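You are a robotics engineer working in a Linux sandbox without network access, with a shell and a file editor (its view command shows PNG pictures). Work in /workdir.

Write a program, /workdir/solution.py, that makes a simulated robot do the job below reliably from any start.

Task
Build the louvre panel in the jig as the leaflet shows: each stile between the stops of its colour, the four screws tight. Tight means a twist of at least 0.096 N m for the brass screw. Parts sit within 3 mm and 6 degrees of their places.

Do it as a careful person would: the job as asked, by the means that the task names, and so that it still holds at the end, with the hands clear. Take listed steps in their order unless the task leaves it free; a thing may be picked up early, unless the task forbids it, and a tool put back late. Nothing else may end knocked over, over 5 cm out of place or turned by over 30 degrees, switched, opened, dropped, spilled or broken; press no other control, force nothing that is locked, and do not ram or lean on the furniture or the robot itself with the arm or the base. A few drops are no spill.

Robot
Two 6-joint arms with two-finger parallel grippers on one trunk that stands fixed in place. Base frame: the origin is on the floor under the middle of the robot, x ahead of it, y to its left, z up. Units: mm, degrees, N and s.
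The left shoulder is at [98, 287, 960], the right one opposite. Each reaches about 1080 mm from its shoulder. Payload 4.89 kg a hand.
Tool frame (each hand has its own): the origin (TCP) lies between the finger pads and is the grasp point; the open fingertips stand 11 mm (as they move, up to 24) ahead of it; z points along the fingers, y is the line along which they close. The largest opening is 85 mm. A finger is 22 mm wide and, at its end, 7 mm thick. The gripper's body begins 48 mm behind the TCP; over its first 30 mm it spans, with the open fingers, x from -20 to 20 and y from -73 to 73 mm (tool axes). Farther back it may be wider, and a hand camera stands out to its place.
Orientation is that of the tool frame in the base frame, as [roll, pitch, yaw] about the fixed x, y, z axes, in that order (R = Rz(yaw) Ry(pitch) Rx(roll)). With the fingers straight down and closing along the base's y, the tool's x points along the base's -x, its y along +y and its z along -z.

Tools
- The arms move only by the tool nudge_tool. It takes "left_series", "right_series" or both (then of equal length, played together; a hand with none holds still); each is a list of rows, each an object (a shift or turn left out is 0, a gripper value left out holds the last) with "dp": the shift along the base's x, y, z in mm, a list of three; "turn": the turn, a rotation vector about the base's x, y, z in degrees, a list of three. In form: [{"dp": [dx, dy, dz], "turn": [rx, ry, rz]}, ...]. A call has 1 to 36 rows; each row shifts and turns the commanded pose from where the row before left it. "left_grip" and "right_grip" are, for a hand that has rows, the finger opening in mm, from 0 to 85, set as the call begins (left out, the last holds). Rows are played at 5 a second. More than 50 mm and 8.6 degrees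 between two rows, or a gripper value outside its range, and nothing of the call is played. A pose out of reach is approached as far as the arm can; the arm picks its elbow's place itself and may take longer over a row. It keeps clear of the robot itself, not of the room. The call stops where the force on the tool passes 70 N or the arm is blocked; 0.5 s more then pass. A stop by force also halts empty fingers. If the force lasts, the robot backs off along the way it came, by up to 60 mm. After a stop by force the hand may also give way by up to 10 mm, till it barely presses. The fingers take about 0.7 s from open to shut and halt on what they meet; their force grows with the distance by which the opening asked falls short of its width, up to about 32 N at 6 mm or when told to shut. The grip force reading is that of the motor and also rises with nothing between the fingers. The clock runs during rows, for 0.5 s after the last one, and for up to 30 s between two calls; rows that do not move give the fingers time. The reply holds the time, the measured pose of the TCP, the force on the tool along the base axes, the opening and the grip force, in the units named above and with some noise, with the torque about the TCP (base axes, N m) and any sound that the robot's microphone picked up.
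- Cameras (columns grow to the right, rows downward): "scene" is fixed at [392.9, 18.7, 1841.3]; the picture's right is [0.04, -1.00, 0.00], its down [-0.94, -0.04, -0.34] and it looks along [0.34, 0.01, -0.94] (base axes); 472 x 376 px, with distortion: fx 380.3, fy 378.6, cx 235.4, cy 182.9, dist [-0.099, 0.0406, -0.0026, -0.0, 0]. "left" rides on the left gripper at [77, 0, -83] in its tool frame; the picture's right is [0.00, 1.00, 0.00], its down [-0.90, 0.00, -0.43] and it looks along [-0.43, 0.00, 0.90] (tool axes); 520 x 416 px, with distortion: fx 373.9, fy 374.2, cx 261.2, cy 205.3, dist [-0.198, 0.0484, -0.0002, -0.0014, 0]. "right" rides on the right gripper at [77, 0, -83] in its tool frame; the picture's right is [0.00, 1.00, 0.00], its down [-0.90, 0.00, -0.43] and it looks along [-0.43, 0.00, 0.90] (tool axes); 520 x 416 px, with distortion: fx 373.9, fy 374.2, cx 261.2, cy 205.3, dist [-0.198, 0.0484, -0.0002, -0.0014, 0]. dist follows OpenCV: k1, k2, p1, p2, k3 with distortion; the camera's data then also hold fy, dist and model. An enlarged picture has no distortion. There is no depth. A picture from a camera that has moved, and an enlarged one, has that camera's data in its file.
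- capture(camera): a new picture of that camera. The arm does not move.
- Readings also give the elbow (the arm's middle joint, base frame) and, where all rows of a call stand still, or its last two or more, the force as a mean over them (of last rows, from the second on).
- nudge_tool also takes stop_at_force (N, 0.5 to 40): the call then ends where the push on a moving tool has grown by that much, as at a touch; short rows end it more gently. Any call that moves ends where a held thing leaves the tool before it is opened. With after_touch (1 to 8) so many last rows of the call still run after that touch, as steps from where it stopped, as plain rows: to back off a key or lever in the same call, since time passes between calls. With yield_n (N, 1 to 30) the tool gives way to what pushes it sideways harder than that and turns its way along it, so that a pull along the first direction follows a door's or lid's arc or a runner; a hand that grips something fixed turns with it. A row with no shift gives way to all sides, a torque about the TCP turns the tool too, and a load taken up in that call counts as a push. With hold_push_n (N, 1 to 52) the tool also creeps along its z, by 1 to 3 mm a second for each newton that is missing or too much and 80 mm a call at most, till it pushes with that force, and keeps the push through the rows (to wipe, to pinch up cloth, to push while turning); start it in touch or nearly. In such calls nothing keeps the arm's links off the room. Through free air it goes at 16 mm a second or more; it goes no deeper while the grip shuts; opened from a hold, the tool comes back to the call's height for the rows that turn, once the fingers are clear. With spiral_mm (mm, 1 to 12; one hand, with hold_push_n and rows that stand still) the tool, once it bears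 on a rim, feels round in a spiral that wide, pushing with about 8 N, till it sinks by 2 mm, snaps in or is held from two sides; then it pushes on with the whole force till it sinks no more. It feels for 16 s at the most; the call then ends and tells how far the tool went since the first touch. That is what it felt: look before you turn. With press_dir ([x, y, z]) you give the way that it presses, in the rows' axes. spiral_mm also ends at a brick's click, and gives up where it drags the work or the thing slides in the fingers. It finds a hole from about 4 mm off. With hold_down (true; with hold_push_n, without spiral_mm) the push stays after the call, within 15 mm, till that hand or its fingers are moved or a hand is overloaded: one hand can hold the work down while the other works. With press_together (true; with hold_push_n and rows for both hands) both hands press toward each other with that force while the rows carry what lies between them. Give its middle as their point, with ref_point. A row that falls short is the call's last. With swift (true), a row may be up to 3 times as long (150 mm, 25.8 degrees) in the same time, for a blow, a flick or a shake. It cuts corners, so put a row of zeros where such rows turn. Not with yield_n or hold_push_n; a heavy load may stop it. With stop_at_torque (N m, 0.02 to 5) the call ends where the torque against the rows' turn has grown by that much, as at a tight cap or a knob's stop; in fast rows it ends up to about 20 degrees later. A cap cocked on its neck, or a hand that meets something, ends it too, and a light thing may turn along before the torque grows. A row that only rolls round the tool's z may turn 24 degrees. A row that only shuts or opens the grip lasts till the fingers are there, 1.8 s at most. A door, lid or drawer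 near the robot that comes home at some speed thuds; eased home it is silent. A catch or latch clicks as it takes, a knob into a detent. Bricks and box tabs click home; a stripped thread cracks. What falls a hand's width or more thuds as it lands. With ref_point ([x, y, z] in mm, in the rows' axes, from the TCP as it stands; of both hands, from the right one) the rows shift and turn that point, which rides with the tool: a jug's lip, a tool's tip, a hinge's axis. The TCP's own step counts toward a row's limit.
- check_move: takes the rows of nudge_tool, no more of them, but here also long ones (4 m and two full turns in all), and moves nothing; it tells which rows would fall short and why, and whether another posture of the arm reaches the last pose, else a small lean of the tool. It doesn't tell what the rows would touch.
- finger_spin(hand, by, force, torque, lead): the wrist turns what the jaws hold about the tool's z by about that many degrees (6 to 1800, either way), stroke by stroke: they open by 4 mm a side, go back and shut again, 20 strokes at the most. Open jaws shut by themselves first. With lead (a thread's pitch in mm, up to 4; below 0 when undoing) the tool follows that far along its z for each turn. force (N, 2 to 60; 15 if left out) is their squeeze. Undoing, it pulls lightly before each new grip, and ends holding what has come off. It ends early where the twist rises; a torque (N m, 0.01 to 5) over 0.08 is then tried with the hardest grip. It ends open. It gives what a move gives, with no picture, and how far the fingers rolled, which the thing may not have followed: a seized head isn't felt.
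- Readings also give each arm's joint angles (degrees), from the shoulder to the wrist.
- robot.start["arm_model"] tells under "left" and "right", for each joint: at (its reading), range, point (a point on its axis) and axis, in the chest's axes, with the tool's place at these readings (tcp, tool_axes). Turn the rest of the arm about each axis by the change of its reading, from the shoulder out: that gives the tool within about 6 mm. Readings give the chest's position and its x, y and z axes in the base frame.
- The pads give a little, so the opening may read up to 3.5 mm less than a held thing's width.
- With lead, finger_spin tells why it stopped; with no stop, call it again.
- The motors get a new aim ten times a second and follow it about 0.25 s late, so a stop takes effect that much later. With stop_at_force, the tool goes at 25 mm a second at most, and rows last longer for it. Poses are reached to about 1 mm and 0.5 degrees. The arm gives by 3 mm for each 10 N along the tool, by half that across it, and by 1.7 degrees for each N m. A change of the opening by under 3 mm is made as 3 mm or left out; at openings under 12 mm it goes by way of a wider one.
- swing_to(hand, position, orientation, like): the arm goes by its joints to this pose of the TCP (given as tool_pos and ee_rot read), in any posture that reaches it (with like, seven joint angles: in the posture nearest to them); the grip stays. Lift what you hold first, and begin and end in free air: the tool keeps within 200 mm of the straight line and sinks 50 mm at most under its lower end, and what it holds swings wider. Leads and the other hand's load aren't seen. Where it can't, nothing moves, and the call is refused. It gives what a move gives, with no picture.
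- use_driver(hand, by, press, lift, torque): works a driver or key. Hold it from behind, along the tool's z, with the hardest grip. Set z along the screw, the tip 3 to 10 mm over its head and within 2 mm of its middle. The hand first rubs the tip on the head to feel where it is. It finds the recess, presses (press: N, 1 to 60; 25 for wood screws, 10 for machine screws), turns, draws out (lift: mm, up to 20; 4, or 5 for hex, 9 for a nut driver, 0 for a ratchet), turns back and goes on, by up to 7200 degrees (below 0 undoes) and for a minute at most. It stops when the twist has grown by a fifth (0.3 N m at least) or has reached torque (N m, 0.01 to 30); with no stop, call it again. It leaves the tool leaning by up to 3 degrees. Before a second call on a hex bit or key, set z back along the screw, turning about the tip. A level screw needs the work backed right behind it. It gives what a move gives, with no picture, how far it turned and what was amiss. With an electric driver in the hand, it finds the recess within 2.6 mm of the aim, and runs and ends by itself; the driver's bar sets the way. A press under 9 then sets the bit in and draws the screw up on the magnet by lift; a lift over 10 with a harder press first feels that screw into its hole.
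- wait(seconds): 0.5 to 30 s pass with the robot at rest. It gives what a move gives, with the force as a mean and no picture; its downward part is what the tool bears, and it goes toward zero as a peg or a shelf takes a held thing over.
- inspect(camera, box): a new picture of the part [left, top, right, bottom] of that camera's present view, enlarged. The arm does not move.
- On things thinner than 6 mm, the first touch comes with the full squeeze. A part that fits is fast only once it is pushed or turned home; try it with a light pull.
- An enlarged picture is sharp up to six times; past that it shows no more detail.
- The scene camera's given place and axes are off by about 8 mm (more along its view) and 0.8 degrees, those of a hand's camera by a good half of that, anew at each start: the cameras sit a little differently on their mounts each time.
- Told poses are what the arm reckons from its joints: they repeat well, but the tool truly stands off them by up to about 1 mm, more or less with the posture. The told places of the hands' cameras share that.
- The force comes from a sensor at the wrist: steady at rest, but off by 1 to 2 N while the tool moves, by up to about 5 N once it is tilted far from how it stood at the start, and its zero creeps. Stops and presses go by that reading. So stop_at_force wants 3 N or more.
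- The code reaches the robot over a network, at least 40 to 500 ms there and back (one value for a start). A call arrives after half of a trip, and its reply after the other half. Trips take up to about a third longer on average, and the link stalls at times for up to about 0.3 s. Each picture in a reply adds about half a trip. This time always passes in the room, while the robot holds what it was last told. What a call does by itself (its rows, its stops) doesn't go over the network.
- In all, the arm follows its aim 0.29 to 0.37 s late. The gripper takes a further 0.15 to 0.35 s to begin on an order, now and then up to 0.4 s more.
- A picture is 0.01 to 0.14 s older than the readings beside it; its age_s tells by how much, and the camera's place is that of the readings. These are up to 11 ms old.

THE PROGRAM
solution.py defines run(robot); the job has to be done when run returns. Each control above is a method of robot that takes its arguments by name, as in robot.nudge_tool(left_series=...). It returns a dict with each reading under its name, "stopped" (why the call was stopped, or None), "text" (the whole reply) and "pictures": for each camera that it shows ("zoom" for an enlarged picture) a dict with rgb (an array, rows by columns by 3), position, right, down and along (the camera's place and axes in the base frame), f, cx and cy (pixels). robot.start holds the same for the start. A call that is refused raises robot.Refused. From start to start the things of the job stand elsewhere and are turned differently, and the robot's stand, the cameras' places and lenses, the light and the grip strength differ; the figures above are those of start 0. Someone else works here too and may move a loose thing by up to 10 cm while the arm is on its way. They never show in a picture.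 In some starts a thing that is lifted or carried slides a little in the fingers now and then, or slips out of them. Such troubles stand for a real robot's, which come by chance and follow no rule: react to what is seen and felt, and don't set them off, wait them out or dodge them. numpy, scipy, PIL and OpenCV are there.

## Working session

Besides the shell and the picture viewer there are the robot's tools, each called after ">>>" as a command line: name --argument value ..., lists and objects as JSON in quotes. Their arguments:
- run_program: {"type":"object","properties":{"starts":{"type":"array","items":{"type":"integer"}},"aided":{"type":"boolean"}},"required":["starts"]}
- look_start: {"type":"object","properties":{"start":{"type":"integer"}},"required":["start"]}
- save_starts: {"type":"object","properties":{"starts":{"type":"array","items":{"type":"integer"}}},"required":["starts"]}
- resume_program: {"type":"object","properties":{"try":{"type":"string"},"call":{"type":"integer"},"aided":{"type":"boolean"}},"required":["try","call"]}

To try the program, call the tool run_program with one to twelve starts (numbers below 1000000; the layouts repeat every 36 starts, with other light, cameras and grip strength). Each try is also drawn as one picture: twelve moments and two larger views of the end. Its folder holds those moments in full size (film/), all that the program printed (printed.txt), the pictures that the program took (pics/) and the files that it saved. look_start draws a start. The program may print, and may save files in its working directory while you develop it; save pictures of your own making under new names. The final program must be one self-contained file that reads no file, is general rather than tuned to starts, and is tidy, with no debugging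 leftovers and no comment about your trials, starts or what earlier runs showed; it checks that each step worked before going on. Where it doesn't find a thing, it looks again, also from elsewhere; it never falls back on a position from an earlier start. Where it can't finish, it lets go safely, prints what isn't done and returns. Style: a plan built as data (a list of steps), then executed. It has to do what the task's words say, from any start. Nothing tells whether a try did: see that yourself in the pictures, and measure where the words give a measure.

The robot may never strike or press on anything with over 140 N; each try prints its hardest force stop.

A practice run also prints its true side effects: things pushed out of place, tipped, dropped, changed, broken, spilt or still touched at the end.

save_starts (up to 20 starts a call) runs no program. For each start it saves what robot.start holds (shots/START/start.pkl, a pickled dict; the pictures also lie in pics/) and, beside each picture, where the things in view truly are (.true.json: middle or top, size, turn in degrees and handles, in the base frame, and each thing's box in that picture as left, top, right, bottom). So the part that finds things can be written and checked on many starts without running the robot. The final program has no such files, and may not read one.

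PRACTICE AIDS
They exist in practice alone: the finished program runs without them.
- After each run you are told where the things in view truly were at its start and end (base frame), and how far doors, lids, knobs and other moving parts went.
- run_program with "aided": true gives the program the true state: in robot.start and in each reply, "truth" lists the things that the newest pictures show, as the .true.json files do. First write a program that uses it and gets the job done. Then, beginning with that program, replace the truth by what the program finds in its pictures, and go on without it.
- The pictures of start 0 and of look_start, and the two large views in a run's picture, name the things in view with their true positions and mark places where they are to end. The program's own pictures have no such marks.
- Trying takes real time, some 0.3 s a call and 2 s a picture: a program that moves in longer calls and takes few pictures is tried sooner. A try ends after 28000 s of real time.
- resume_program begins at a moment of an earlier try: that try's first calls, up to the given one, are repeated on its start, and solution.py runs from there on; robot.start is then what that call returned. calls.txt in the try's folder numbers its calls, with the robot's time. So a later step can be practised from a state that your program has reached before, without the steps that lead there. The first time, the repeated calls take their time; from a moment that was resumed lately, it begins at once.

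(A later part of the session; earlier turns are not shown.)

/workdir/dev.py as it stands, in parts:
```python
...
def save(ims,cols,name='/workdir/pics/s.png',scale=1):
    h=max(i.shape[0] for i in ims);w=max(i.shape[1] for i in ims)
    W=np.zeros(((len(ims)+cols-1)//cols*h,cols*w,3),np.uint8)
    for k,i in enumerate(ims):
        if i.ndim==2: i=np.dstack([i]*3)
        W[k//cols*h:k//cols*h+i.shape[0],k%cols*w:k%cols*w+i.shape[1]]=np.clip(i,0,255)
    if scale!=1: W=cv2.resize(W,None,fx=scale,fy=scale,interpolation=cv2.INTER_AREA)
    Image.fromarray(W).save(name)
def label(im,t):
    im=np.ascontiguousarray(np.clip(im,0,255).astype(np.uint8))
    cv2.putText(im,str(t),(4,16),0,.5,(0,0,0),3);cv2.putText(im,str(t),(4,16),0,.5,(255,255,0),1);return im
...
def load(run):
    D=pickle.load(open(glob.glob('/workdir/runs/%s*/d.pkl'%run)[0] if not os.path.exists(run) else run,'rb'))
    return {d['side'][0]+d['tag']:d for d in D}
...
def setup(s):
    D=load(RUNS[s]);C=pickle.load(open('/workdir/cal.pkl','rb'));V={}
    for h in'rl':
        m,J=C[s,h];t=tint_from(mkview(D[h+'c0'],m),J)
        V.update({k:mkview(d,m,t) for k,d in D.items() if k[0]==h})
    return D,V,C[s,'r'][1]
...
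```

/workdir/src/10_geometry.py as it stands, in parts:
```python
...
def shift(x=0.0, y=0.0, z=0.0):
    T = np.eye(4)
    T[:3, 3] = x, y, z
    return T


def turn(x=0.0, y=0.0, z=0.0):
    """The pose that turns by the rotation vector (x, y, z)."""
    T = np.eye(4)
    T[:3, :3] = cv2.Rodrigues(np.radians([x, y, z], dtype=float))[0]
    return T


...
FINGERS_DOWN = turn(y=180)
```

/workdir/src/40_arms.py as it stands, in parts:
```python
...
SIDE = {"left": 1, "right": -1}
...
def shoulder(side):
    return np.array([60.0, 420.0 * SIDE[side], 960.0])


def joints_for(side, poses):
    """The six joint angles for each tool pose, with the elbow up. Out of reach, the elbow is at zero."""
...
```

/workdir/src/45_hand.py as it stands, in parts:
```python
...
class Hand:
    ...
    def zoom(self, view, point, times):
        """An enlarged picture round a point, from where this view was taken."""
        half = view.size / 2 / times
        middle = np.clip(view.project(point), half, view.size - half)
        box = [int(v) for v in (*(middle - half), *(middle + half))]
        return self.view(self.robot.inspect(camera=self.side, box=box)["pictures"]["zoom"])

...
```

```bash
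cd /workdir && cat src/50_shop.py src/55_woodwork.py devlib.py t3.py dev.py
```

```text
# ---------------------------------------------------------------- getting to know the bench

def block(xs, ys, zs):
    return Shape([], [[xs, ys, zs]])


def kind_of(name):
    return KINDS[name.rstrip(" 0123456789")]


WOODWORK = ["red stile", "blue stile", "rail 1", "rail 2", "bead 1", "bead 2"]


class Shop:
    """The two hands and what they know of the bench."""

    def __init__(self, robot):
        self.robot, self.world = robot, World()
        self.left, self.right = Hand(robot, "left", self.world), Hand(robot, "right", self.world)
        self.left.other, self.right.other = self.right, self.left
        self.seated = set()  # the names of the parts that are in their places

    def spot(self, x, y, z=0.0):
        """A point given in the jig's frame."""
        return apply(self.right.jig, (x, y, z))

    def park(self, hand):
        hand.travel(shift(520, 400 * SIDE[hand.side], 1080) @ FINGERS_DOWN, None if hand.load else 85.0)

    def set_up(self):
        """Finds the jig and calibrates both hand cameras on it."""
        world = self.world
        world.put("unknown", block((700, 1500), (-900, 900), (BENCH, BENCH + 260)), np.eye(4))
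        self.park(self.left)
        for centre in ((800, 0), (800, -200), (800, 150), (700, 0)):
            share, jig, _ = find_jig(self.right.look_at((*centre, PLATE), 420), centre)
            if share > 0.6:
                break
        else:
            raise Trouble("the jig is not to be seen")
        self.right.jig = jig
        world.put("unknown", block((-250, 600), (-900, 900), (0, 55)), jig)
        world.put("jig", JIG, jig)
        world.put("wall", block((-900, 700), (670, 900), (-800, 1000)), jig)
        world.put("leaflet", block((150, 500), (-330, 330), (0, 260)), jig)
        world.put("drivers", block((-150, 200), (430, 620), (0, 220)), jig)
        for hand in (self.right, self.left):
            self.calibrate(hand)
            self.park(hand)
        world.put("jig", JIG, self.right.jig)
        world.drop("unknown")
        views = [self.left.look_at(self.spot(120, 250), 400), self.right.look_at(self.spot(120, -130), 400)]
        (score, foot), = Plan(views, BENCH, self.spot(250, 0), (200, 450)).scan(LEAFLET_FOOT, range(-40, 41, 2), 1)
        note("leaflet", score, foot)  # dev
        if score > 0.6:
            world.put("leaflet", block((-3, 150), (-235, 235), (0, 335)), foot @ turn(y=35))

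    def calibrate(self, hand):
        jig, pictures = self.right.jig, []
        for x, y, yaw, far, gap in ((0, 0, 0, 350, 85), (-20, 110, -60, 260, 35), (-20, -110, -60, 260, 55),
                                    (-20, -110, 60, 260, 20), (-20, 110, 60, 260, 45)):
            pictures.append(hand.look_at(apply(jig, (x, y, 10)), far, yaw, grip=gap))
        _, jig, along = fit_jig(pictures[0], jig)
        for view in pictures:
            view.pose = view.told @ shift(z=along)
        hand.mount, hand.jig, quality = calibrate(pictures, jig)
        note("calibrated", hand.side, hand.mount, hand.jig, quality)  # dev
        if quality < 0.75:
            raise Trouble(f"the {hand.side} camera does not agree with the jig")
        hand.tint = hand.tint * tint_from(pictures[0], hand.jig)

    def survey_woodwork(self):
        """Finds the stiles, rails and beads that are still loose."""
        hand, world = self.right, self.world
        loose = [name for name in WOODWORK if name not in self.seated]
        views = [hand.look_at(self.spot(20, y), 420) for y in (-20, -290, -540)]
        for name in loose:
            world.drop(name)
        for kind, names in itertools.groupby(loose, kind_of):
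            names = list(names)
            others = world.things(skip=("bench", "leaflet", "wall", "drivers"))
            for name, T in zip(names, kind.search(views, self.spot(40, -260), (300, 500), others, len(names))):
                world.put(name, kind.shape, T)
                note("found", name, T)  # dev


# ---------------------------------------------------------------- stiles, rails and beads

def grasp_pose(width, low, offset, tilt, flip):
    """The tool's pose in a part's frame: across its y, leaning along it, the pads' lowest corner at height low."""
    lean = np.radians(tilt)
    anchor = shift(offset, 0, low + 8 * np.cos(lean) + 11 * abs(np.sin(lean)))
    return anchor @ turn(z=flip) @ turn(y=-tilt) @ FINGERS_DOWN @ shift(z=8 - fingertip(width))


def above(T, height):
    return moved(T, (0, 0, height))


class Woodwork(Shop):
    def choose_grasp(self, hand, name, seats):
        """The grasp, the opening and the seat that leave the hand most room at both ends."""
        kind, T = kind_of(name), self.world.poses[name]
        length, width, height = kind.size
        depths = [height - 0.9] if height < 12 else [25, 18, 12]
        options = [(abs(tilt) / 8 + abs(offset) / 12 + rank * 2.5, grasp_pose(width, height / 2 - depth, offset, tilt, flip))
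                   for rank, depth in enumerate(depths) for flip in (0, 180) for tilt in range(-40, 41, 8)
                   for offset in np.linspace(-0.16, 0.16, 5) * length]
        costs, grasps = (np.array(part) for part in zip(*options))
        skip = (name, "other hand")
        best = None
        for opening, extra in ((width + 10, 0), (width + 5, 1.5)):
            here = np.minimum(hand.room(T @ grasps, opening, skip=skip), hand.room(shift(z=60) @ T @ grasps, opening, skip=skip))
            for seat in seats:
                there = np.minimum(hand.room(seat @ grasps, width + 5, skip=skip) + 1.5,
                                   hand.room(shift(z=65) @ seat @ grasps, width, skip=skip))
                room = np.minimum(here, there)
                total = costs + extra + 4 * np.maximum(2.0 - room, 0) + 99 * (room < -0.5)
                if best is None or total.min() < best[0]:
                    best = total.min(), grasps[total.argmin()], opening, seat
        note("grasp", name, best[0], best[1], best[2])  # dev
        if best[0] > 90:
            raise Trouble(f"no way to grip the {name}")
        return best[1:]

    def refit(self, name, views, slack=(4, 4, 2, 0.3, 0.3, 2)):
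        """Brings a part's pose up to date. Tells whether it is still about where it was."""
        fit = Fit(kind_of(name).shape, self.world.poses[name], views, slack, self.world.things(skip=(name, "bench", "leaflet")))
        note("refit", name, fit.share, fit.support, fit.pose, np.r_[difference(self.world.poses[name], fit.pose)])  # dev
        if fit.share < 0.55 or fit.support < 0.35:
            return False
        self.world.poses[name] = self.rested(name, fit.pose)
        return True

    def rested(self, name, T):
        """The pose, laid level on the bench or on the plate if it is that near to either."""
        for floor in (BENCH, PLATE):
            z = floor + kind_of(name).size[2] / 2
            if abs(T[2, 3] - z) < 2.0 and tilt_of(T) < 1.0 and kind_of(name).size[2] > 12:
                return flat(*T[:2, 3], z, yaw_of(T))
        return T

    def pick(self, hand, name, seats):
        """Takes a loose part up. Gives the seat that suits the grasp."""
        world, kind = self.world, kind_of(name)
        T = world.poses[name]
        yaw = (yaw_of(T) + 180) % 180 - 90
        view = hand.look_at(T[:3, 3], 270, yaw, 15, (0, 180, -180, -30, 30, -60, 60, -90, 90))
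        keep("pre " + name, view, T=T)  # dev
        if not self.refit(name, [view], kind.slack):
            raise Trouble(f"the {name} is not where it was")
        grasp, opening, seat = self.choose_grasp(hand, name, seats)
        hand.travel(above(world.poses[name] @ grasp, 60), opening)
        hand.rest()
        close = hand.look()
        keep("hover " + name, close, T=world.poses[name])  # dev
        if not self.refit(name, [close], (1.5, 3, 1, 0.3, 0.3, 1)):
            raise Trouble(f"the {name} has been moved")
        goal = world.poses[name] @ grasp
        hand.settle(above(goal, 60))
        if hand.slide((0, 0, -60), 6.0):
            hand.line(above(hand.aim, 60))
            raise Trouble(f"the fingers met something beside the {name}")
        hand.grip(0)
        note("gripped", hand.gap, hand.force, np.r_[difference(goal, hand.pose)])  # dev
        hand.load = kind.shape, inverse(hand.pose) @ world.poses[name]
        world.drop(name)
        hand.line(above(hand.aim, 15), 5)
        hand.line(above(hand.aim, 45), 15)
        return seat

    def check_load(self, hand):
        view = hand.look()
        fit = Fit(hand.load[0], view.tool @ hand.load[1], [view], (4, 1, 3, 1, 4, 1))
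        keep("load", view, T=fit.pose)  # dev
        note("load", hand.gap, fit.share, fit.support, fit.spread, np.r_[difference(view.tool @ hand.load[1], fit.pose)])  # dev

    def lower(self, hand, goal, shifts):
        """Lowers the load to the goal, and shifts it a little wherever it is held up."""
        for dp in (None, *shifts):
            if dp is not None:
                hand.line(above(hand.aim, 3), 3)
                hand.settle(moved(goal, (*dp[:2], hand.pose[2, 3] - goal[2, 3])))
            for _ in range(2):
                short = hand.pose[2, 3] - goal[2, 3]
                met = short > 7 and hand.slide((0, 0, 5 - short), 6.0, 3.0)
                met = met or hand.slide((0, 0, goal[2, 3] - 4 - hand.pose[2, 3]), 6.0, 1.0)
                note("down", dp, met, hand.force, hand.torque, np.r_[difference(goal, hand.pose)])  # dev
                if hand.pose[2, 3] - goal[2, 3] < 1.6:
                    return True
        return False

    def place(self, hand, name, seat):
        goal = seat @ inverse(hand.load[1])
        hand.travel(above(goal, 62))
        self.check_load(hand)
        hand.settle(above(goal, 62))
        along, out = seat[:3, 0], -seat[:3, 1]
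        self.lower(hand, goal, [out, -out, 1.5 * along, -1.5 * along, 2 * out])
        if "stile" in name:
            hand.line(above(hand.aim, 1))
            met = hand.slide(3 * out, 4.0, 0.5)
            note("out", met, hand.force, np.r_[difference(goal, hand.pose)])  # dev
        self.world.put(name, hand.load[0], hand.pose @ hand.load[1])
        hand.grip(kind_of(name).size[1] + 6)
        hand.load = None
        hand.line(above(hand.aim, 60), 15)
        self.seated.add(name)


import pickle,time,traceback,os
np.set_printoptions(precision=2,suppress=True,linewidth=200)
CALLS=[0];CLOCK=[0];LOG=[]
class Spy:
    def __init__(s,r): s._r=r;s.start=r.start;s.Refused=r.Refused;s.truth=r.start.get('truth')
    def __getattr__(s,n):
        f=getattr(s._r,n)
        def g(**k):
            r=f(**k);CALLS[0]+=1;CLOCK[0]=r.get('clock',CLOCK[0])
            if r.get('truth'): s.truth=r['truth']
            for key in r:
                if 'sound' in key or 'heard' in key: note('SOUND',r[key])
            if r.get('stopped') and 'stop_at_force' not in k: note('STOP',n,r['stopped'])
            return r
        return g
def note(*a):
    print('[%d %.0f]'%(CALLS[0],CLOCK[0]),*[pp(x) for x in a])
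def pp(x):
    if isinstance(x,np.ndarray) and x.shape==(4,4): return '<%s r%s>'%(x[:3,3].round(1),Rotation.from_matrix(x[:3,:3]).as_euler('xyz',degrees=True).round(1))
    if isinstance(x,(float,np.floating)): return '%.2f'%x
    return x
def keep(tag,view,**k):
    v=View.__new__(View);v.__dict__.update(view.__dict__);v.rgb=np.clip(view.rgb,0,255).astype(np.uint8);v.smooth=None
    v.blinds=[(s.__dict__,T) for s,T in view.blinds]
    pickle.dump((v.__dict__,k),open('v%04d_%s.pkl'%(CALLS[0],tag.replace(' ','_')),'wb'))
def checkpoint(job,tag):
    job.right.rest()
    d=dict(calls=CALLS[0],poses=job.world.poses,shapes={k:v.__dict__ for k,v in job.world.shapes.items()},
        hands={h.side:dict(mount=h.mount,tint=h.tint,aim=h.aim,jig=h.jig) for h in(job.left,job.right)},
        job={k:v for k,v in job.__dict__.items() if k not in('robot','world','left','right')})
    pickle.dump(d,open('ck_%s.pkl'%tag.replace(' ','_'),'wb'));note('CHECKPOINT',tag)
def restore(job,path):
    d=pickle.load(open(path,'rb'));CALLS[0]=d['calls'];job.world.poses=d['poses']
    for k,v in d['shapes'].items():
        s=Shape.__new__(Shape);s.__dict__.update(v);job.world.shapes[k]=s
    for h in(job.left,job.right): h.__dict__.update(d['hands'][h.side])
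    job.__dict__.update(d['job'])
def run(robot):
    job=Woodwork(Spy(robot));R=job.right
    try:
        job.set_up();job.survey_woodwork();checkpoint(job,'setup')
        J=R.jig
        for name,seats in [('red stile',[shift(-90,0,18)@turn(z=-90)]),('blue stile',[shift(90,0,18)@turn(z=90)]),
            ('rail 1',[shift(0,120,18)@turn(z=a) for a in(0,180)]),('rail 2',[shift(0,-120,18)@turn(z=a) for a in(0,180)]),
            ('bead 1',[shift(-90,0,40)@turn(z=-90)]),('bead 2',[shift(90,0,40)@turn(z=90)])]:
            seat=job.pick(R,name,[J@s for s in seats]);job.place(R,name,seat)
            v=R.look_at(job.spot(0,0,30),300);keep('after '+name,v);job.refit(name,[v]);checkpoint(job,name)
    except Exception: traceback.print_exc(file=__import__('sys').stdout)
    print(' '*3000)
import glob,pickle,os,sys,time,json
for f in sorted(glob.glob('/workdir/src/[0-4]*.py')): exec(compile(open(f).read(),f,'exec'))
from PIL import Image
np.set_printoptions(precision=2,suppress=True,linewidth=200)
def draw(view,things,scale=1,gamma=1,others=(),im=None):
    if im is None:
        im=cv2.resize((255*(view.rgb/255)**gamma).astype(np.uint8),None,fx=scale,fy=scale,interpolation=cv2.INTER_CUBIC)
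    for shape,T in things:
        m=apply(T,shape.mids);h=shape.halves@T[:3,:3].T
        if not len(m): continue
        k=view.sees(m,[o for o in others if o[1] is not T])&~view.hidden(m,[(shape,T)],-.15)
        for a,b in zip(view.project((m-.5*h)[k]),view.project((m+.5*h)[k])):
            cv2.line(im,tuple(np.round(((a+.5)*scale-.5)*16).astype(int)),tuple(np.round(((b+.5)*scale-.5)*16).astype(int)),(0,255,255),1,cv2.LINE_AA,4)
    return im
def save(ims,cols,name='/workdir/pics/s.png',scale=1):
    h=max(i.shape[0] for i in ims);w=max(i.shape[1] for i in ims)
    W=np.zeros(((len(ims)+cols-1)//cols*h,cols*w,3),np.uint8)
    for k,i in enumerate(ims):
        if i.ndim==2: i=np.dstack([i]*3)
        W[k//cols*h:k//cols*h+i.shape[0],k%cols*w:k%cols*w+i.shape[1]]=np.clip(i,0,255)
    if scale!=1: W=cv2.resize(W,None,fx=scale,fy=scale,interpolation=cv2.INTER_AREA)
    Image.fromarray(W).save(name)
def label(im,t):
    im=np.ascontiguousarray(np.clip(im,0,255).astype(np.uint8))
    cv2.putText(im,str(t),(4,16),0,.5,(0,0,0),3);cv2.putText(im,str(t),(4,16),0,.5,(255,255,0),1);return im
def edge_offsets(shape,pairs,width=2.5):
    "pairs: (view,T,others). per-edge offset perpendicular to the edge, in the shape's frame"
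    A={};
    for v,T,o in pairs:
        t=Trace(v,shape,T,o,6)
        if not len(t.points): continue
        J=slopes(lambda d:t.predict(T@shift(*d)),3);f,w=t.match(np.zeros(len(J)),width)
        for e,j,a,b in zip(t.owners,J,f,w): A.setdefault(e,[]).append((*j,a,b))
    out={}
    for e,r in sorted(A.items()):
        r=np.array(r);J=r[:,:3];d=np.zeros(3)
        for c in(4,2,1,1):
            w=r[:,4]/(1+((r[:,3]-J@d)/c)**2)
            N=J.T@(J*w[:,None])+np.eye(3)*2;d=np.linalg.solve(N,J.T@(w*r[:,3]))
        out[e]=(d,len(r),w.mean())
    return out
def param_fit(build,p0,T0,stations,others=(),iters=4,free=(1,1,1,.01,.01,1),cam=(.5,.5,.5,.08,.08,.08),width=3):
    "stations: list of lists of views sharing one camera pose"
    names=list(p0);p=np.array([p0[k] for k in names],float);n=len(p);T=T0.copy();ns=len(stations)
    dc=np.zeros((ns,6));base=[[v.pose.copy() for v in st] for st in stations]
    for it in range(iters):
        S=build(**dict(zip(names,p)));E=S.edges
        dE=[(build(**dict(zip(names,p+d*.05))).edges-E)/.05 for d in np.eye(n)]
        rows=[];F=[];W=[]
        for k,st in enumerate(stations):
            for v,b in zip(st,base[k]):
                v.pose=nudged(b,dc[k]);t=Trace(v,S,T,others,8)
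                if not len(t.points): continue
                a,bb=E[t.owners,0],E[t.owners,1];fr=(np.sum((t.points-a)*(bb-a),1)/np.sum((bb-a)**2,1))[:,None]
                Jo=slopes(lambda d:t.predict(nudged(T,d)),6);Jc=slopes(lambda d:t.predict(T,nudged(v.pose,d)),6)
                J=np.zeros((len(Jo),n+6+6*ns));J[:,n:n+6]=Jo;J[:,n+6+6*k:n+12+6*k]=Jc
                for i,e in enumerate(dE): J[:,i]=np.sum(Jo[:,:3]*(e[t.owners,0]*(1-fr)+e[t.owners,1]*fr),1)
                f,w=t.match(np.zeros(len(J)),width if it<2 else 1.5);rows.append(J);F.append(f);W.append(w)
        J=np.vstack(rows);F=np.concatenate(F);W=np.concatenate(W);sig=np.r_[np.full(n,2.),free,np.tile(cam,ns)];d=np.zeros(len(sig));cur=np.r_[np.zeros(n+6),dc.ravel()]
        for c in(3,2,1,1):
            w=W/(1+((F-J@d)/c)**2);N=J.T@(J*w[:,None])+np.diag(sig**-2);d=np.linalg.solve(N,J.T@(w*F)-cur/sig**2)
        p+=d[:n];T=nudged(T,d[n:n+6]);dc+=d[n+6:].reshape(ns,6)
    sd=np.sqrt(np.diag(np.linalg.inv(N)))
    print(' '.join('%s=%.2f(%.2f)'%x for x in zip(names,p,sd)),'| pose',T[:3,3],round(yaw_of(T),2),'res',np.median(abs(F-J@d)).round(2))
    return dict(zip(names,p)),T
def load(run):
    D=pickle.load(open(glob.glob('/workdir/runs/%s*/d.pkl'%run)[0] if not os.path.exists(run) else run,'rb'))
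    return {d['side'][0]+d['tag']:d for d in D}
def mkview(d,mount=np.eye(4),tint=(1,1,1)):
    return View(d['pic'],d['gap'],mount,tint)
RUNS={0:'009_start0',**{s:'010_start%d'%s for s in(9,21,22,24,32,33)}}
def setup(s):
    D=load(RUNS[s]);C=pickle.load(open('/workdir/cal.pkl','rb'));V={}
    for h in'rl':
        m,J=C[s,h];t=tint_from(mkview(D[h+'c0'],m),J)
        V.update({k:mkview(d,m,t) for k,d in D.items() if k[0]==h})
    return D,V,C[s,'r'][1]
def kept(path):
    d,k=pickle.load(open(glob.glob(path)[0],'rb'));v=View.__new__(View);v.__dict__.update(d);v.rgb=v.rgb.astype(np.float32);v.smooth=cv2.GaussianBlur(v.rgb,(0,0),.7)
    def sh(x):
        s=Shape.__new__(Shape);s.__dict__.update(x);return s
    v.blinds=[(sh(a),T) for a,T in v.blinds];v.k=k;return v
def note(*a): print(*a)
def keep(*a,**k): pass
def pic(path):
    path=glob.glob(path)[0];j=json.load(open(path[:-4]+'.json'));j['rgb']=np.array(Image.open(path).convert('RGB'));return j
def ck(path): return pickle.load(open(glob.glob(path)[0],'rb'))
```

```bash
cd /workdir && grep -n CHECKPOINT runs/016_start0/printed.txt; ls runs/016_start0 | head -50; cat shots/0/pics/000_scene.true.json 2>/dev/null | head -c 5000; ls shots/0 shots/0/pics
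```

```text
10:[52 97] CHECKPOINT setup
19:[76 147] CHECKPOINT red stile
28:[100 196] CHECKPOINT blue stile
38:[129 258] CHECKPOINT rail 1
49:[154 306] CHECKPOINT rail 2
57:[178 355] CHECKPOINT bead 1
65:[198 399] CHECKPOINT bead 2
calls.txt
ck_bead_1.pkl
ck_bead_2.pkl
ck_blue_stile.pkl
ck_rail_1.pkl
ck_rail_2.pkl
ck_red_stile.pkl
ck_setup.pkl
film
film.png
pics
printed.txt
solution.py
v0055_pre_red_stile.pkl
v0058_hover_red_stile.pkl
v0065_load.pkl
v0075_after_red_stile.pkl
v0079_pre_blue_stile.pkl
v0082_hover_blue_stile.pkl
v0090_load.pkl
v0099_after_blue_stile.pkl
v0103_pre_rail_1.pkl
v0106_hover_rail_1.pkl
v0113_load.pkl
v0128_after_rail_1.pkl
v0132_pre_rail_2.pkl
v0135_hover_rail_2.pkl
v0142_load.pkl
v0153_after_rail_2.pkl
v0157_pre_bead_1.pkl
v0160_hover_bead_1.pkl
v0168_load.pkl
v0177_after_bead_1.pkl
v0181_pre_bead_2.pkl
v0184_hover_bead_2.pkl
v0190_load.pkl
v0197_after_bead_2.pkl
{"time_s": 0.0, "things": [{"name": "red-tipped stile", "centre": [796.0, -178.0, 758.0], "size": [270.0, 30.0, 36.0], "yaw": -1.0, "tilt": 0, "foot_top_z": [740.0, 776.0], "box": [294, 140, 307, 201]}, {"name": "louvre rail", "centre": [849.0, -435.0, 758.0], "size": [30.0, 169.0, 36.0], "yaw": -84.0, "tilt": 0, "foot_top_z": [740.0, 776.0], "box": [371, 145, 392, 198]}, {"name": "cover bead", "centre": [757.0, -305.0, 754.0], "size": [270.0, 30.0, 8.0], "yaw": 0.0, "tilt": 0, "foot_top_z": [750.0, 758.0], "box": [334, 156, 346, 181]}, {"name": "blue-tipped stile", "centre": [808.0, -233.0, 758.0], "size": [270.0, 30.0, 36.0], "yaw": -180.0, "tilt": 0, "foot_top_z": [740.0, 776.0], "box": [312, 137, 325, 178]}, {"name": "louvre rail", "centre": [729.0, -519.0, 758.0], "size": [30.0, 169.0, 36.0], "yaw": 80.0, "tilt": 0, "foot_top_z": [740.0, 776.0], "box": [402, 182, 420, 229]}, {"name":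 "cover bead", "centre": [758.0, -367.0, 754.0], "size": [270.0, 30.0, 8.0], "yaw": 0.0, "tilt": 0, "foot_top_z": [750.0, 758.0], "box": [354, 157, 370, 241]}, {"name": "louvre slat", "centre": [724.0, 445.0, 767.0], "size": [38.0, 169.0, 7.0], "yaw": -90.0, "tilt": 90, "foot_top_z": [748.0, 786.0], "box": [87, 164, 101, 221]}, {"name": "louvre slat", "centre": [725.0, 413.0, 767.0], "size": [38.0, 169.0, 7.0], "yaw": -90.0, "tilt": 90, "foot_top_z": [748.0, 786.0], "box": [97, 164, 111, 221]}, {"name": "louvre slat", "centre": [726.0, 381.0, 767.0], "size": [38.0, 169.0, 7.0], "yaw": -90.0, "tilt": 90, "foot_top_z": [748.0, 786.0], "box": [108, 165, 121, 221]}, {"name": "louvre slat", "centre": [727.0, 349.0, 767.0], "size": [38.0, 169.0, 7.0], "yaw": -90.0, "tilt": 90, "foot_top_z": [748.0, 786.0], "box": [119, 165, 131, 222]}, {"name": "louvre slat", "centre": [728.0, 317.0, 767.0], "size": [38.0, 169.0, 7.0], "yaw": -90.0, "tilt": 90, "foot_top_z": [748.0, 786.0], "box": [130, 165, 141, 222]}, {"name": "louvre slat", "centre": [729.0, 285.0, 767.0], "size": [38.0, 169.0, 7.0], "yaw": -90.0, "tilt": 90, "foot_top_z": [748.0, 786.0], "box": [141, 165, 151, 222]}, {"name": "brass screw", "centre": [849.0, 411.0, 743.0], "size": [9.0, 9.0, 24.0], "yaw": -167.0, "tilt": 83, "foot_top_z": [736.0, 750.0]}, {"name": "brass screw", "centre": [909.0, 381.0, 756.0], "size": [9.0, 9.0, 24.0], "yaw": -91.0, "tilt": 0, "foot_top_z": [744.0, 768.0]}, {"name": "brass screw", "centre": [908.0, 331.0, 756.0], "size": [9.0, 9.0, 24.0], "yaw": -91.0, "tilt": 0, "foot_top_z": [744.0, 768.0]}, {"name": "brass screw", "centre": [907.0, 281.0, 756.0], "size": [9.0, 9.0, 24.0], "yaw": -91.0, "tilt": 0, "foot_top_z": [744.0, 768.0]}]}shots/0:
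pics
start.pkl

shots/0/pics:
000_left.json
000_left.png
000_left.true.json
000_right.json
000_right.png
000_right.true.json
000_scene.json
000_scene.png
000_scene.true.json
```

```bash
cd /workdir && cat > q1.py <<'E'
from dev import *
ims=[]
for s in (0,32):
    D,V,J=setup(s)
    for k in ('lq0','lq1','lq2'):
        ims.append(label(V[k].rgb,'%d %s'%(s,k)))
save(ims,3)
E
python3 q1.py
```

```text
(no output)
```

View /workdir/pics/s.png

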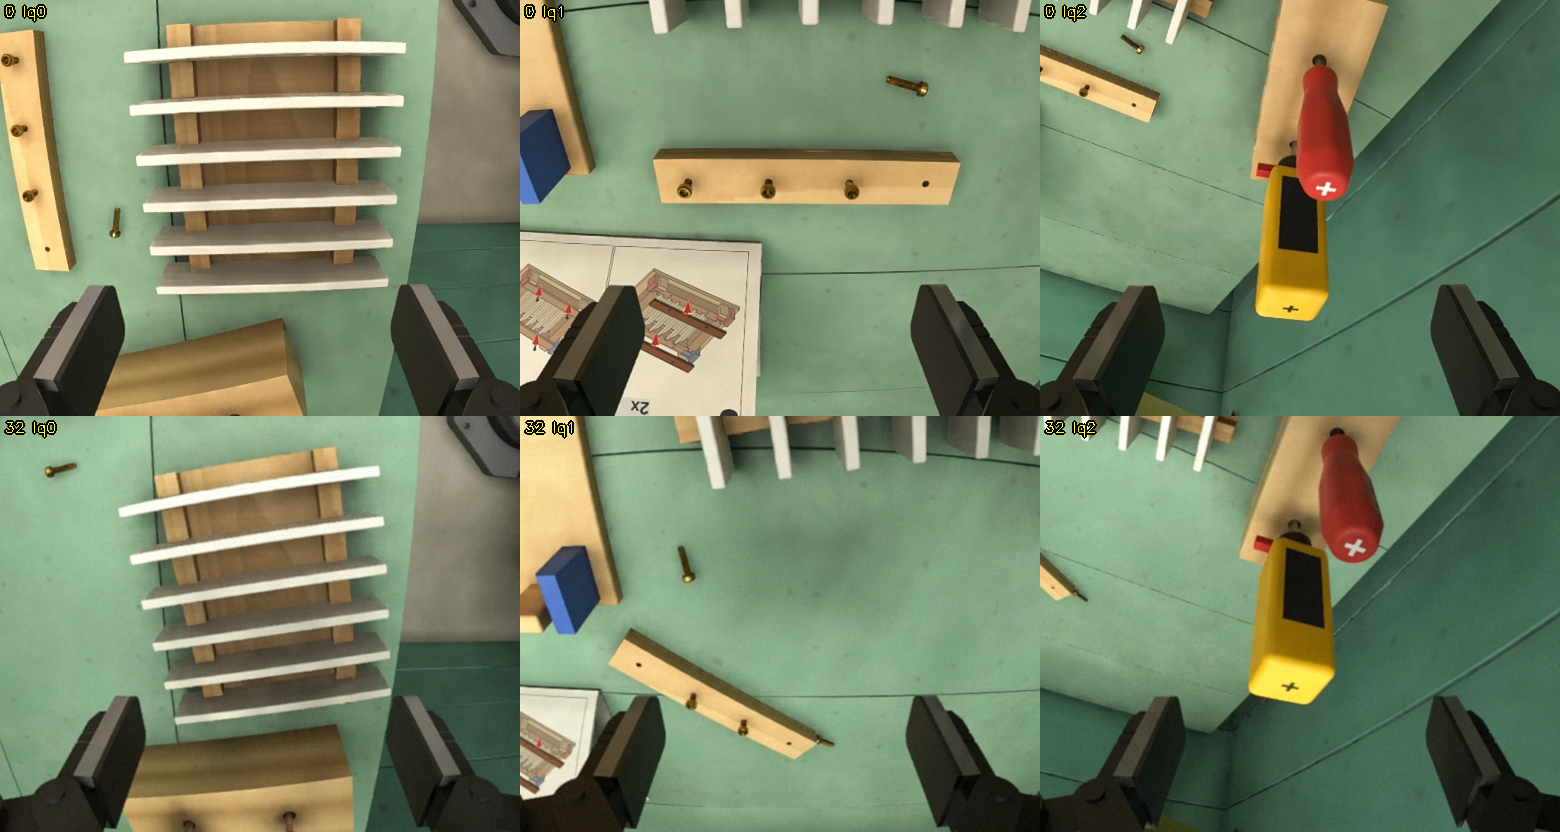

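```bash
cd /workdir && ls runs; ls runs/00[4-8]*/pics | head -80; ls pics | head -40
```

```text
003_start1
004_start0
005_start0
006_start0
007_start0
008_start1
009_start0
010_start21
010_start22
010_start24
010_start32
010_start33
010_start9
011_start0
012_start0
013_start0
014_start0
015_start0
016_start0
runs/004_start0/pics:
000_left.json
000_left.png
000_right.json
000_right.png
000_scene.json
000_scene.png
001_zoom.json
001_zoom.png
002_zoom.json
002_zoom.png
003_zoom.json
003_zoom.png
004_zoom.json
004_zoom.png
005_zoom.json
005_zoom.png
006_zoom.json
006_zoom.png

runs/005_start0/pics:
000_left.json
000_left.png
000_right.json
000_right.png
000_scene.json
000_scene.png
002_right.json
002_right.png
004_right.json
004_right.png
005_zoom.json
005_zoom.png
007_zoom.json
007_zoom.png
008_zoom.json
008_zoom.png
010_right.json
010_right.png
011_zoom.json
011_zoom.png
013_zoom.json
013_zoom.png
015_right.json
015_right.png
018_right.json
018_right.png
019_zoom.json
019_zoom.png
021_right.json
021_right.png
025_left.json
025_left.png
027_left.json
027_left.png
029_zoom.json
029_zoom.png
031_left.json
031_left.png
032_zoom.json
032_zoom.png
036_left.json
036_left.png
037_zoom.json
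037_zoom.png
040_left.json
040_left.png
041_zoom.json
041_zoom.png
045_left.json
045_left.png
046_left.json
046_left.png

runs/006_start0/pics:
000_left.json
000_left.png
000_right.json
000_right.png
000_scene.json
s.png
sheet0.png
sheet1.png
sheet2.png
```

```bash
cd /workdir && cat > q2.py <<'E'
from dev import *
def need(side,p,length,maxt=40):
    d=np.array(p[:2])-shoulder(side)[:2];h=np.degrees(np.arctan2(d[1],d[0]))
    for t in np.arange(0,maxt,.5):
        T=shift(*p)@turn(z=h+SIDE[side]*8)@turn(y=-t)@FINGERS_DOWN@shift(z=-length)
        q=joints_for(side,T)[0]
        if q[2]>12: return t
for jx in(778,828):
  for jy in(50,0,-50,-100):
    print(jx,jy,[[need(s,(jx+dx,jy+dy,820),190) for s in('left','right')] for dx in(-95,95) for dy in(70,-70)],'fingers',[[need(s,(jx+95,jy+dy,830),20) for s in('left','right')] for dy in(70,-70)])
import collections
E
python3 q2.py; python3 - <<'E'
import json,glob
for s in range(36):
    th={}
    for f in glob.glob(f'/workdir/shots/{s}/pics/*.true.json'):
        for t in json.load(open(f))['things']:
            th[(t['name'],tuple(t['centre']))]=t
    print(s,[(k[0][:9],[int(c) for c in k[1]],int(t['yaw']),t['tilt']) for k,t in th.items() if 'driver' in k[0] or ('screw' in k[0] and t['tilt']>30) or 'block' in k[0]])
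E
```

```text
778 50 [[np.float64(0.0), np.float64(0.0)], [np.float64(0.0), np.float64(0.0)], [np.float64(0.0), np.float64(13.5)], [np.float64(7.0), np.float64(5.0)]] fingers [[np.float64(0.0), np.float64(14.0)], [np.float64(3.0), np.float64(0.0)]]
778 0 [[np.float64(0.0), np.float64(0.0)], [np.float64(0.0), np.float64(0.0)], [np.float64(2.5), np.float64(10.0)], [np.float64(10.0), np.float64(2.5)]] fingers [[np.float64(0.0), np.float64(8.0)], [np.float64(8.0), np.float64(0.0)]]
778 -50 [[np.float64(0.0), np.float64(0.0)], [np.float64(0.0), np.float64(0.0)], [np.float64(5.0), np.float64(7.0)], [np.float64(13.5), np.float64(0.0)]] fingers [[np.float64(0.0), np.float64(3.0)], [np.float64(14.0), np.float64(0.0)]]
778 -100 [[np.float64(0.0), np.float64(0.0)], [np.float64(0.0), np.float64(0.0)], [np.float64(7.5), np.float64(4.5)], [np.float64(17.0), np.float64(0.0)]] fingers [[np.float64(4.0), np.float64(0.0)], [np.float64(21.0), np.float64(0.0)]]
828 50 [[np.float64(0.0), np.float64(0.0)], [np.float64(0.0), np.float64(0.0)], [np.float64(6.0), np.float64(19.0)], [np.float64(12.5), np.float64(10.5)]] fingers [[np.float64(0.5), np.float64(24.5)], [np.float64(12.5), np.float64(8.5)]]
828 0 [[np.float64(0.0), np.float64(0.0)], [np.float64(0.0), np.float64(0.0)], [np.float64(8.0), np.float64(15.5)], [np.float64(15.5), np.float64(8.0)]] fingers [[np.float64(4.5), np.float64(18.0)], [np.float64(18.0), np.float64(4.5)]]
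828 -50 [[np.float64(0.0), np.float64(0.0)], [np.float64(0.0), np.float64(0.0)], [np.float64(10.5), np.float64(12.5)], [np.float64(19.0), np.float64(6.0)]] fingers [[np.float64(8.5), np.float64(12.5)], [np.float64(24.5), np.float64(0.5)]]
828 -100 [[np.float64(0.0), np.float64(0.0)], [np.float64(3.5), np.float64(0.0)], [np.float64(13.0), np.float64(10.0)], [np.float64(22.5), np.float64(4.0)]] fingers [[np.float64(13.5), np.float64(8.0)], [np.float64(33.0), np.float64(0.0)]]
0 [('brass scr', [849, 411, 743], -167, 83)]
1 [('brass scr', [925, 234, 743], 37, 83), ('cross scr', [744, 377, 841], 7, 1)]
2 [('cross scr', [824, 466, 841], 13, 1)]
3 [('brass scr', [867, 453, 743], -177, 83), ('cross scr', [712, 490, 841], 0, 1)]
4 [('cross scr', [795, 426, 841], 23, 1)]
5 [('brass scr', [849, 382, 743], -114, 83), ('brass scr', [888, 298, 743], 78, 83)]
6 []
7 [('brass scr', [974, 316, 743], 82, 83)]
8 [('brass scr', [876, 140, 743], -3, 83)]
9 [('brass scr', [872, 92, 743], 11, 83)]
10 [('brass scr', [934, 79, 743], -3, 83)]
11 [('brass scr', [883, 371, 743], 176, 83), ('cross scr', [709, 468, 841], 6, 1)]
12 []
13 []
14 []
15 [('brass scr', [932, 347, 743], 47, 83)]
16 [('brass scr', [868, 232, 743], 132, 83)]
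17 [('brass scr', [926, 392, 743], -40, 83), ('brass scr', [950, 19, 743], -33, 83)]
18 [('brass scr', [968, 478, 743], 134, 83)]
19 [('cross scr', [741, 508, 841], 10, 1), ('electric ', [823, 521, 899], 10, 0)]
20 [('brass scr', [1034, 274, 743], 93, 83)]
21 [('brass scr', [976, 385, 743], 153, 83)]
22 []
23 [('brass scr', [859, 403, 743], 12, 83), ('brass scr', [941, 96, 743], 134, 83)]
24 []
25 [('cross scr', [750, 586, 841], -18, 1)]
26 []
27 [('brass scr', [952, 392, 743], 64, 83), ('cross scr', [694, 444, 841], 21, 1)]
28 [('brass scr', [882, 361, 743], 137, 83)]
29 [('brass scr', [894, 282, 743], 15, 83)]
30 []
31 [('brass scr', [955, 402, 743], -23, 83)]
32 [('brass scr', [1062, 370, 743], -13, 83), ('brass scr', [875, 265, 743], 124, 83), ('cross scr', [701, 534, 841], 9, 1)]
33 [('brass scr', [1020, 277, 743], -179, 83), ('brass scr', [926, 95, 743], 102, 83)]
34 [('brass scr', [839, 242, 743], -117, 83), ('cross scr', [694, 560, 841], 25, 1)]
35 [('brass scr', [954, 306, 743], -157, 83)]
```

```bash
cd /workdir && python3 - <<'E'
from dev import *
ims=[label(np.array(Image.open(f).convert('RGB')),f[-12:]) for f in sorted(glob.glob('runs/005_start0/pics/*zoom.png'))]
print([i.shape for i in ims])
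save(ims,4,scale=.6)
E
```

```text
[(417, 520, 3), (417, 520, 3), (417, 520, 3), (417, 520, 3), (417, 520, 3), (417, 520, 3), (417, 520, 3), (417, 520, 3), (417, 520, 3), (417, 520, 3)]
```

View /workdir/pics/s.png

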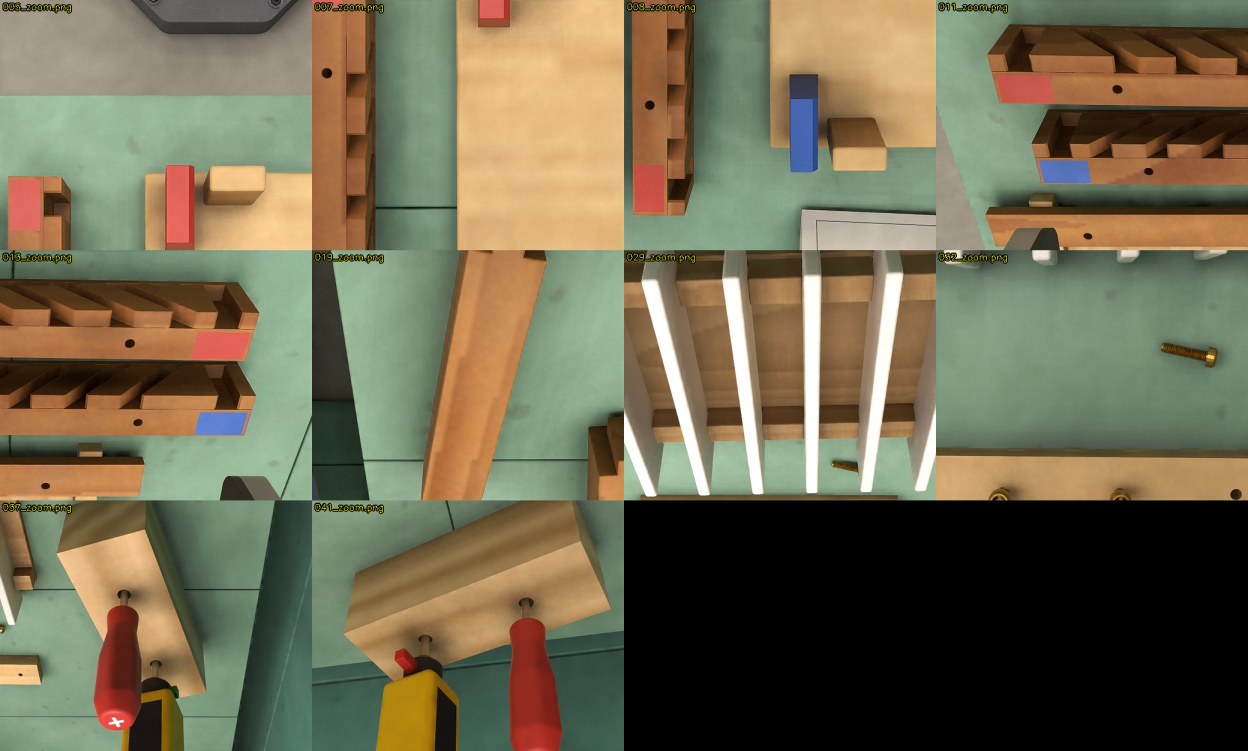

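```bash
cd /workdir && python3 - <<'E'
from dev import *
ims=[label(np.array(Image.open(f).convert('RGB')),f[-12:]) for f in sorted(glob.glob('runs/004_start0/pics/*zoom.png'))]
print([i.shape for i in ims])
save(ims,3,scale=1)
E
```

```text
[(376, 472, 3), (376, 472, 3), (376, 472, 3), (376, 472, 3), (376, 472, 3), (376, 472, 3)]
```

View /workdir/pics/s.png

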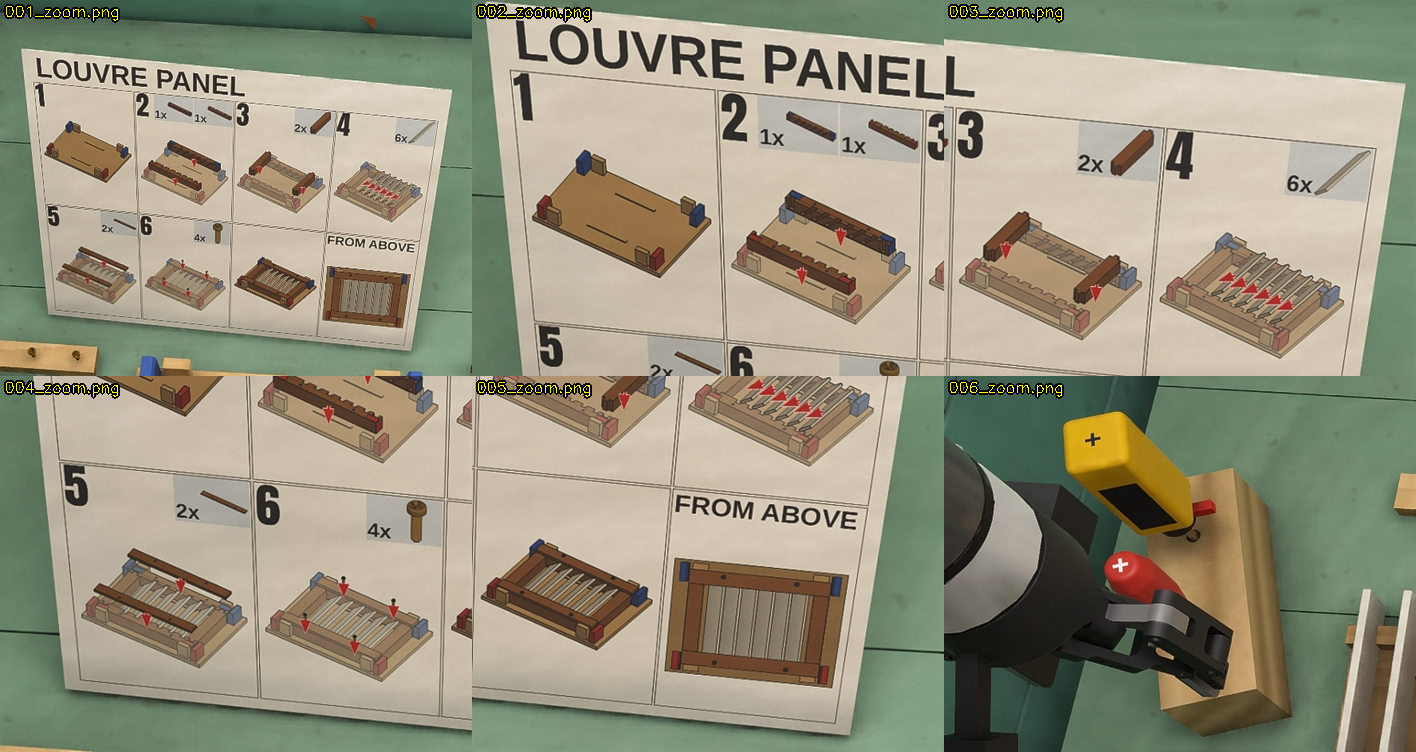

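```bash
cd /workdir && cat > q1.py <<'E'
from dev import *
ims=[]
for s in (0,9,22,33):
    D,V,J=setup(s)
    if s==0: print(D.keys(),D['ls3'].keys())
    for k in ('ls3','ls4','lq2'):
        ims.append(label(V[k].rgb,'%d %s'%(s,k)))
    print(s,J[:2,3],[(k,(V[k].tool[:3,3]-J[:3,3]).round()) for k in ('ls3','ls4','lq2')])
    th={}
    for d in D.values():
        for t in d.get('truth') or []: th[(t['name'],tuple(t['centre']))]=t
    for t in th.values():
        if any(w in t['name'] for w in('driver','block','comb','holder')): print('  ',{k:v for k,v in t.items() if k not in('box',)})
save(ims,3,scale=.9)
E
python3 q1.py | cut -c1-420
```

```text
dict_keys(['rs0', 'rs1', 'rs2', 'rc0', 'rc1', 'rc2', 'rc3', 'rc4', 'rc5', 'rp0', 'rp1', 'rp2', 'ls3', 'ls4', 'lc0', 'lc1', 'lc2', 'lc3', 'lc4', 'lc5', 'lq0', 'lq1', 'lq2']) dict_keys(['tag', 'side', 'pic', 'gap', 'pose', 'truth'])
0 [779.13  50.85] [('ls3', array([ -1., 296., 316.])), ('ls4', array([ 52., 454., 345.])), ('lq2', array([-51., 473., 276.]))]
   {'name': 'slat comb', 'centre': [726.0, 365.0, 751.0], 'size': [200.0, 130.0, 22.0], 'yaw': -88.0, 'tilt': 0, 'foot_top_z': [740.0, 762.0]}
   {'name': 'screw block', 'centre': [908.0, 356.0, 747.0], 'size': [190.0, 32.0, 15.0], 'yaw': -91.0, 'tilt': 0, 'foot_top_z': [740.0, 755.0]}
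   {'name': 'cross screwdriver', 'centre': [754.0, 554.0, 841.0], 'size': [32.0, 28.0, 190.0], 'yaw': 17.0, 'tilt': 1, 'foot_top_z': [746.0, 936.0]}
9 [ 777.51 -100.7 ] [('ls3', array([ -0., 291., 315.])), ('ls4', array([ 53., 449., 344.])), ('lq2', array([-53., 466., 276.]))]
   {'name': 'cross screwdriver', 'centre': [802.0, 395.0, 841.0], 'size': [32.0, 28.0, 190.0], 'yaw': 15.0, 'tilt': 1, 'foot_top_z': [746.0, 936.0]}
   {'name': 'slat comb', 'centre': [713.0, 193.0, 751.0], 'size': [200.0, 130.0, 22.0], 'yaw': -87.0, 'tilt': 0, 'foot_top_z': [740.0, 762.0]}
   {'name': 'electric cross screwdriver', 'centre': [883.0, 415.0, 899.0], 'size': [42.0, 42.0, 134.0], 'yaw': 15.0, 'tilt': 0, 'foot_top_z': [832.0, 966.0]}
   {'name': 'screw block', 'centre': [869.0, 205.0, 747.0], 'size': [190.0, 32.0, 15.0], 'yaw': -93.0, 'tilt': 0, 'foot_top_z': [740.0, 755.0]}
22 [ 777.7  -100.44] [('ls3', array([ -0., 288., 316.])), ('ls4', array([ 54., 447., 344.])), ('lq2', array([-55., 465., 276.]))]
   {'name': 'slat comb', 'centre': [733.0, 214.0, 751.0], 'size': [200.0, 130.0, 22.0], 'yaw': -85.0, 'tilt': 0, 'foot_top_z': [740.0, 762.0]}
   {'name': 'screw block', 'centre': [905.0, 212.0, 747.0], 'size': [190.0, 32.0, 15.0], 'yaw': -81.0, 'tilt': 0, 'foot_top_z': [740.0, 755.0]}
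   {'name': 'cross screwdriver', 'centre': [803.0, 421.0, 841.0], 'size': [32.0, 28.0, 190.0], 'yaw': -2.0, 'tilt': 1, 'foot_top_z': [746.0, 936.0]}
33 [827.58 -99.78] [('ls3', array([-50., 291., 315.])), ('ls4', array([  4., 448., 345.])), ('lq2', array([-59., 466., 275.]))]
   {'name': 'slat comb', 'centre': [763.0, 190.0, 751.0], 'size': [200.0, 130.0, 22.0], 'yaw': -88.0, 'tilt': 0, 'foot_top_z': [740.0, 762.0]}
   {'name': 'screw block', 'centre': [903.0, 214.0, 747.0], 'size': [190.0, 32.0, 15.0], 'yaw': -90.0, 'tilt': 0, 'foot_top_z': [740.0, 755.0]}
   {'name': 'electric cross screwdriver', 'centre': [839.0, 431.0, 899.0], 'size': [42.0, 42.0, 134.0], 'yaw': 19.0, 'tilt': 0, 'foot_top_z': [832.0, 966.0]}
```

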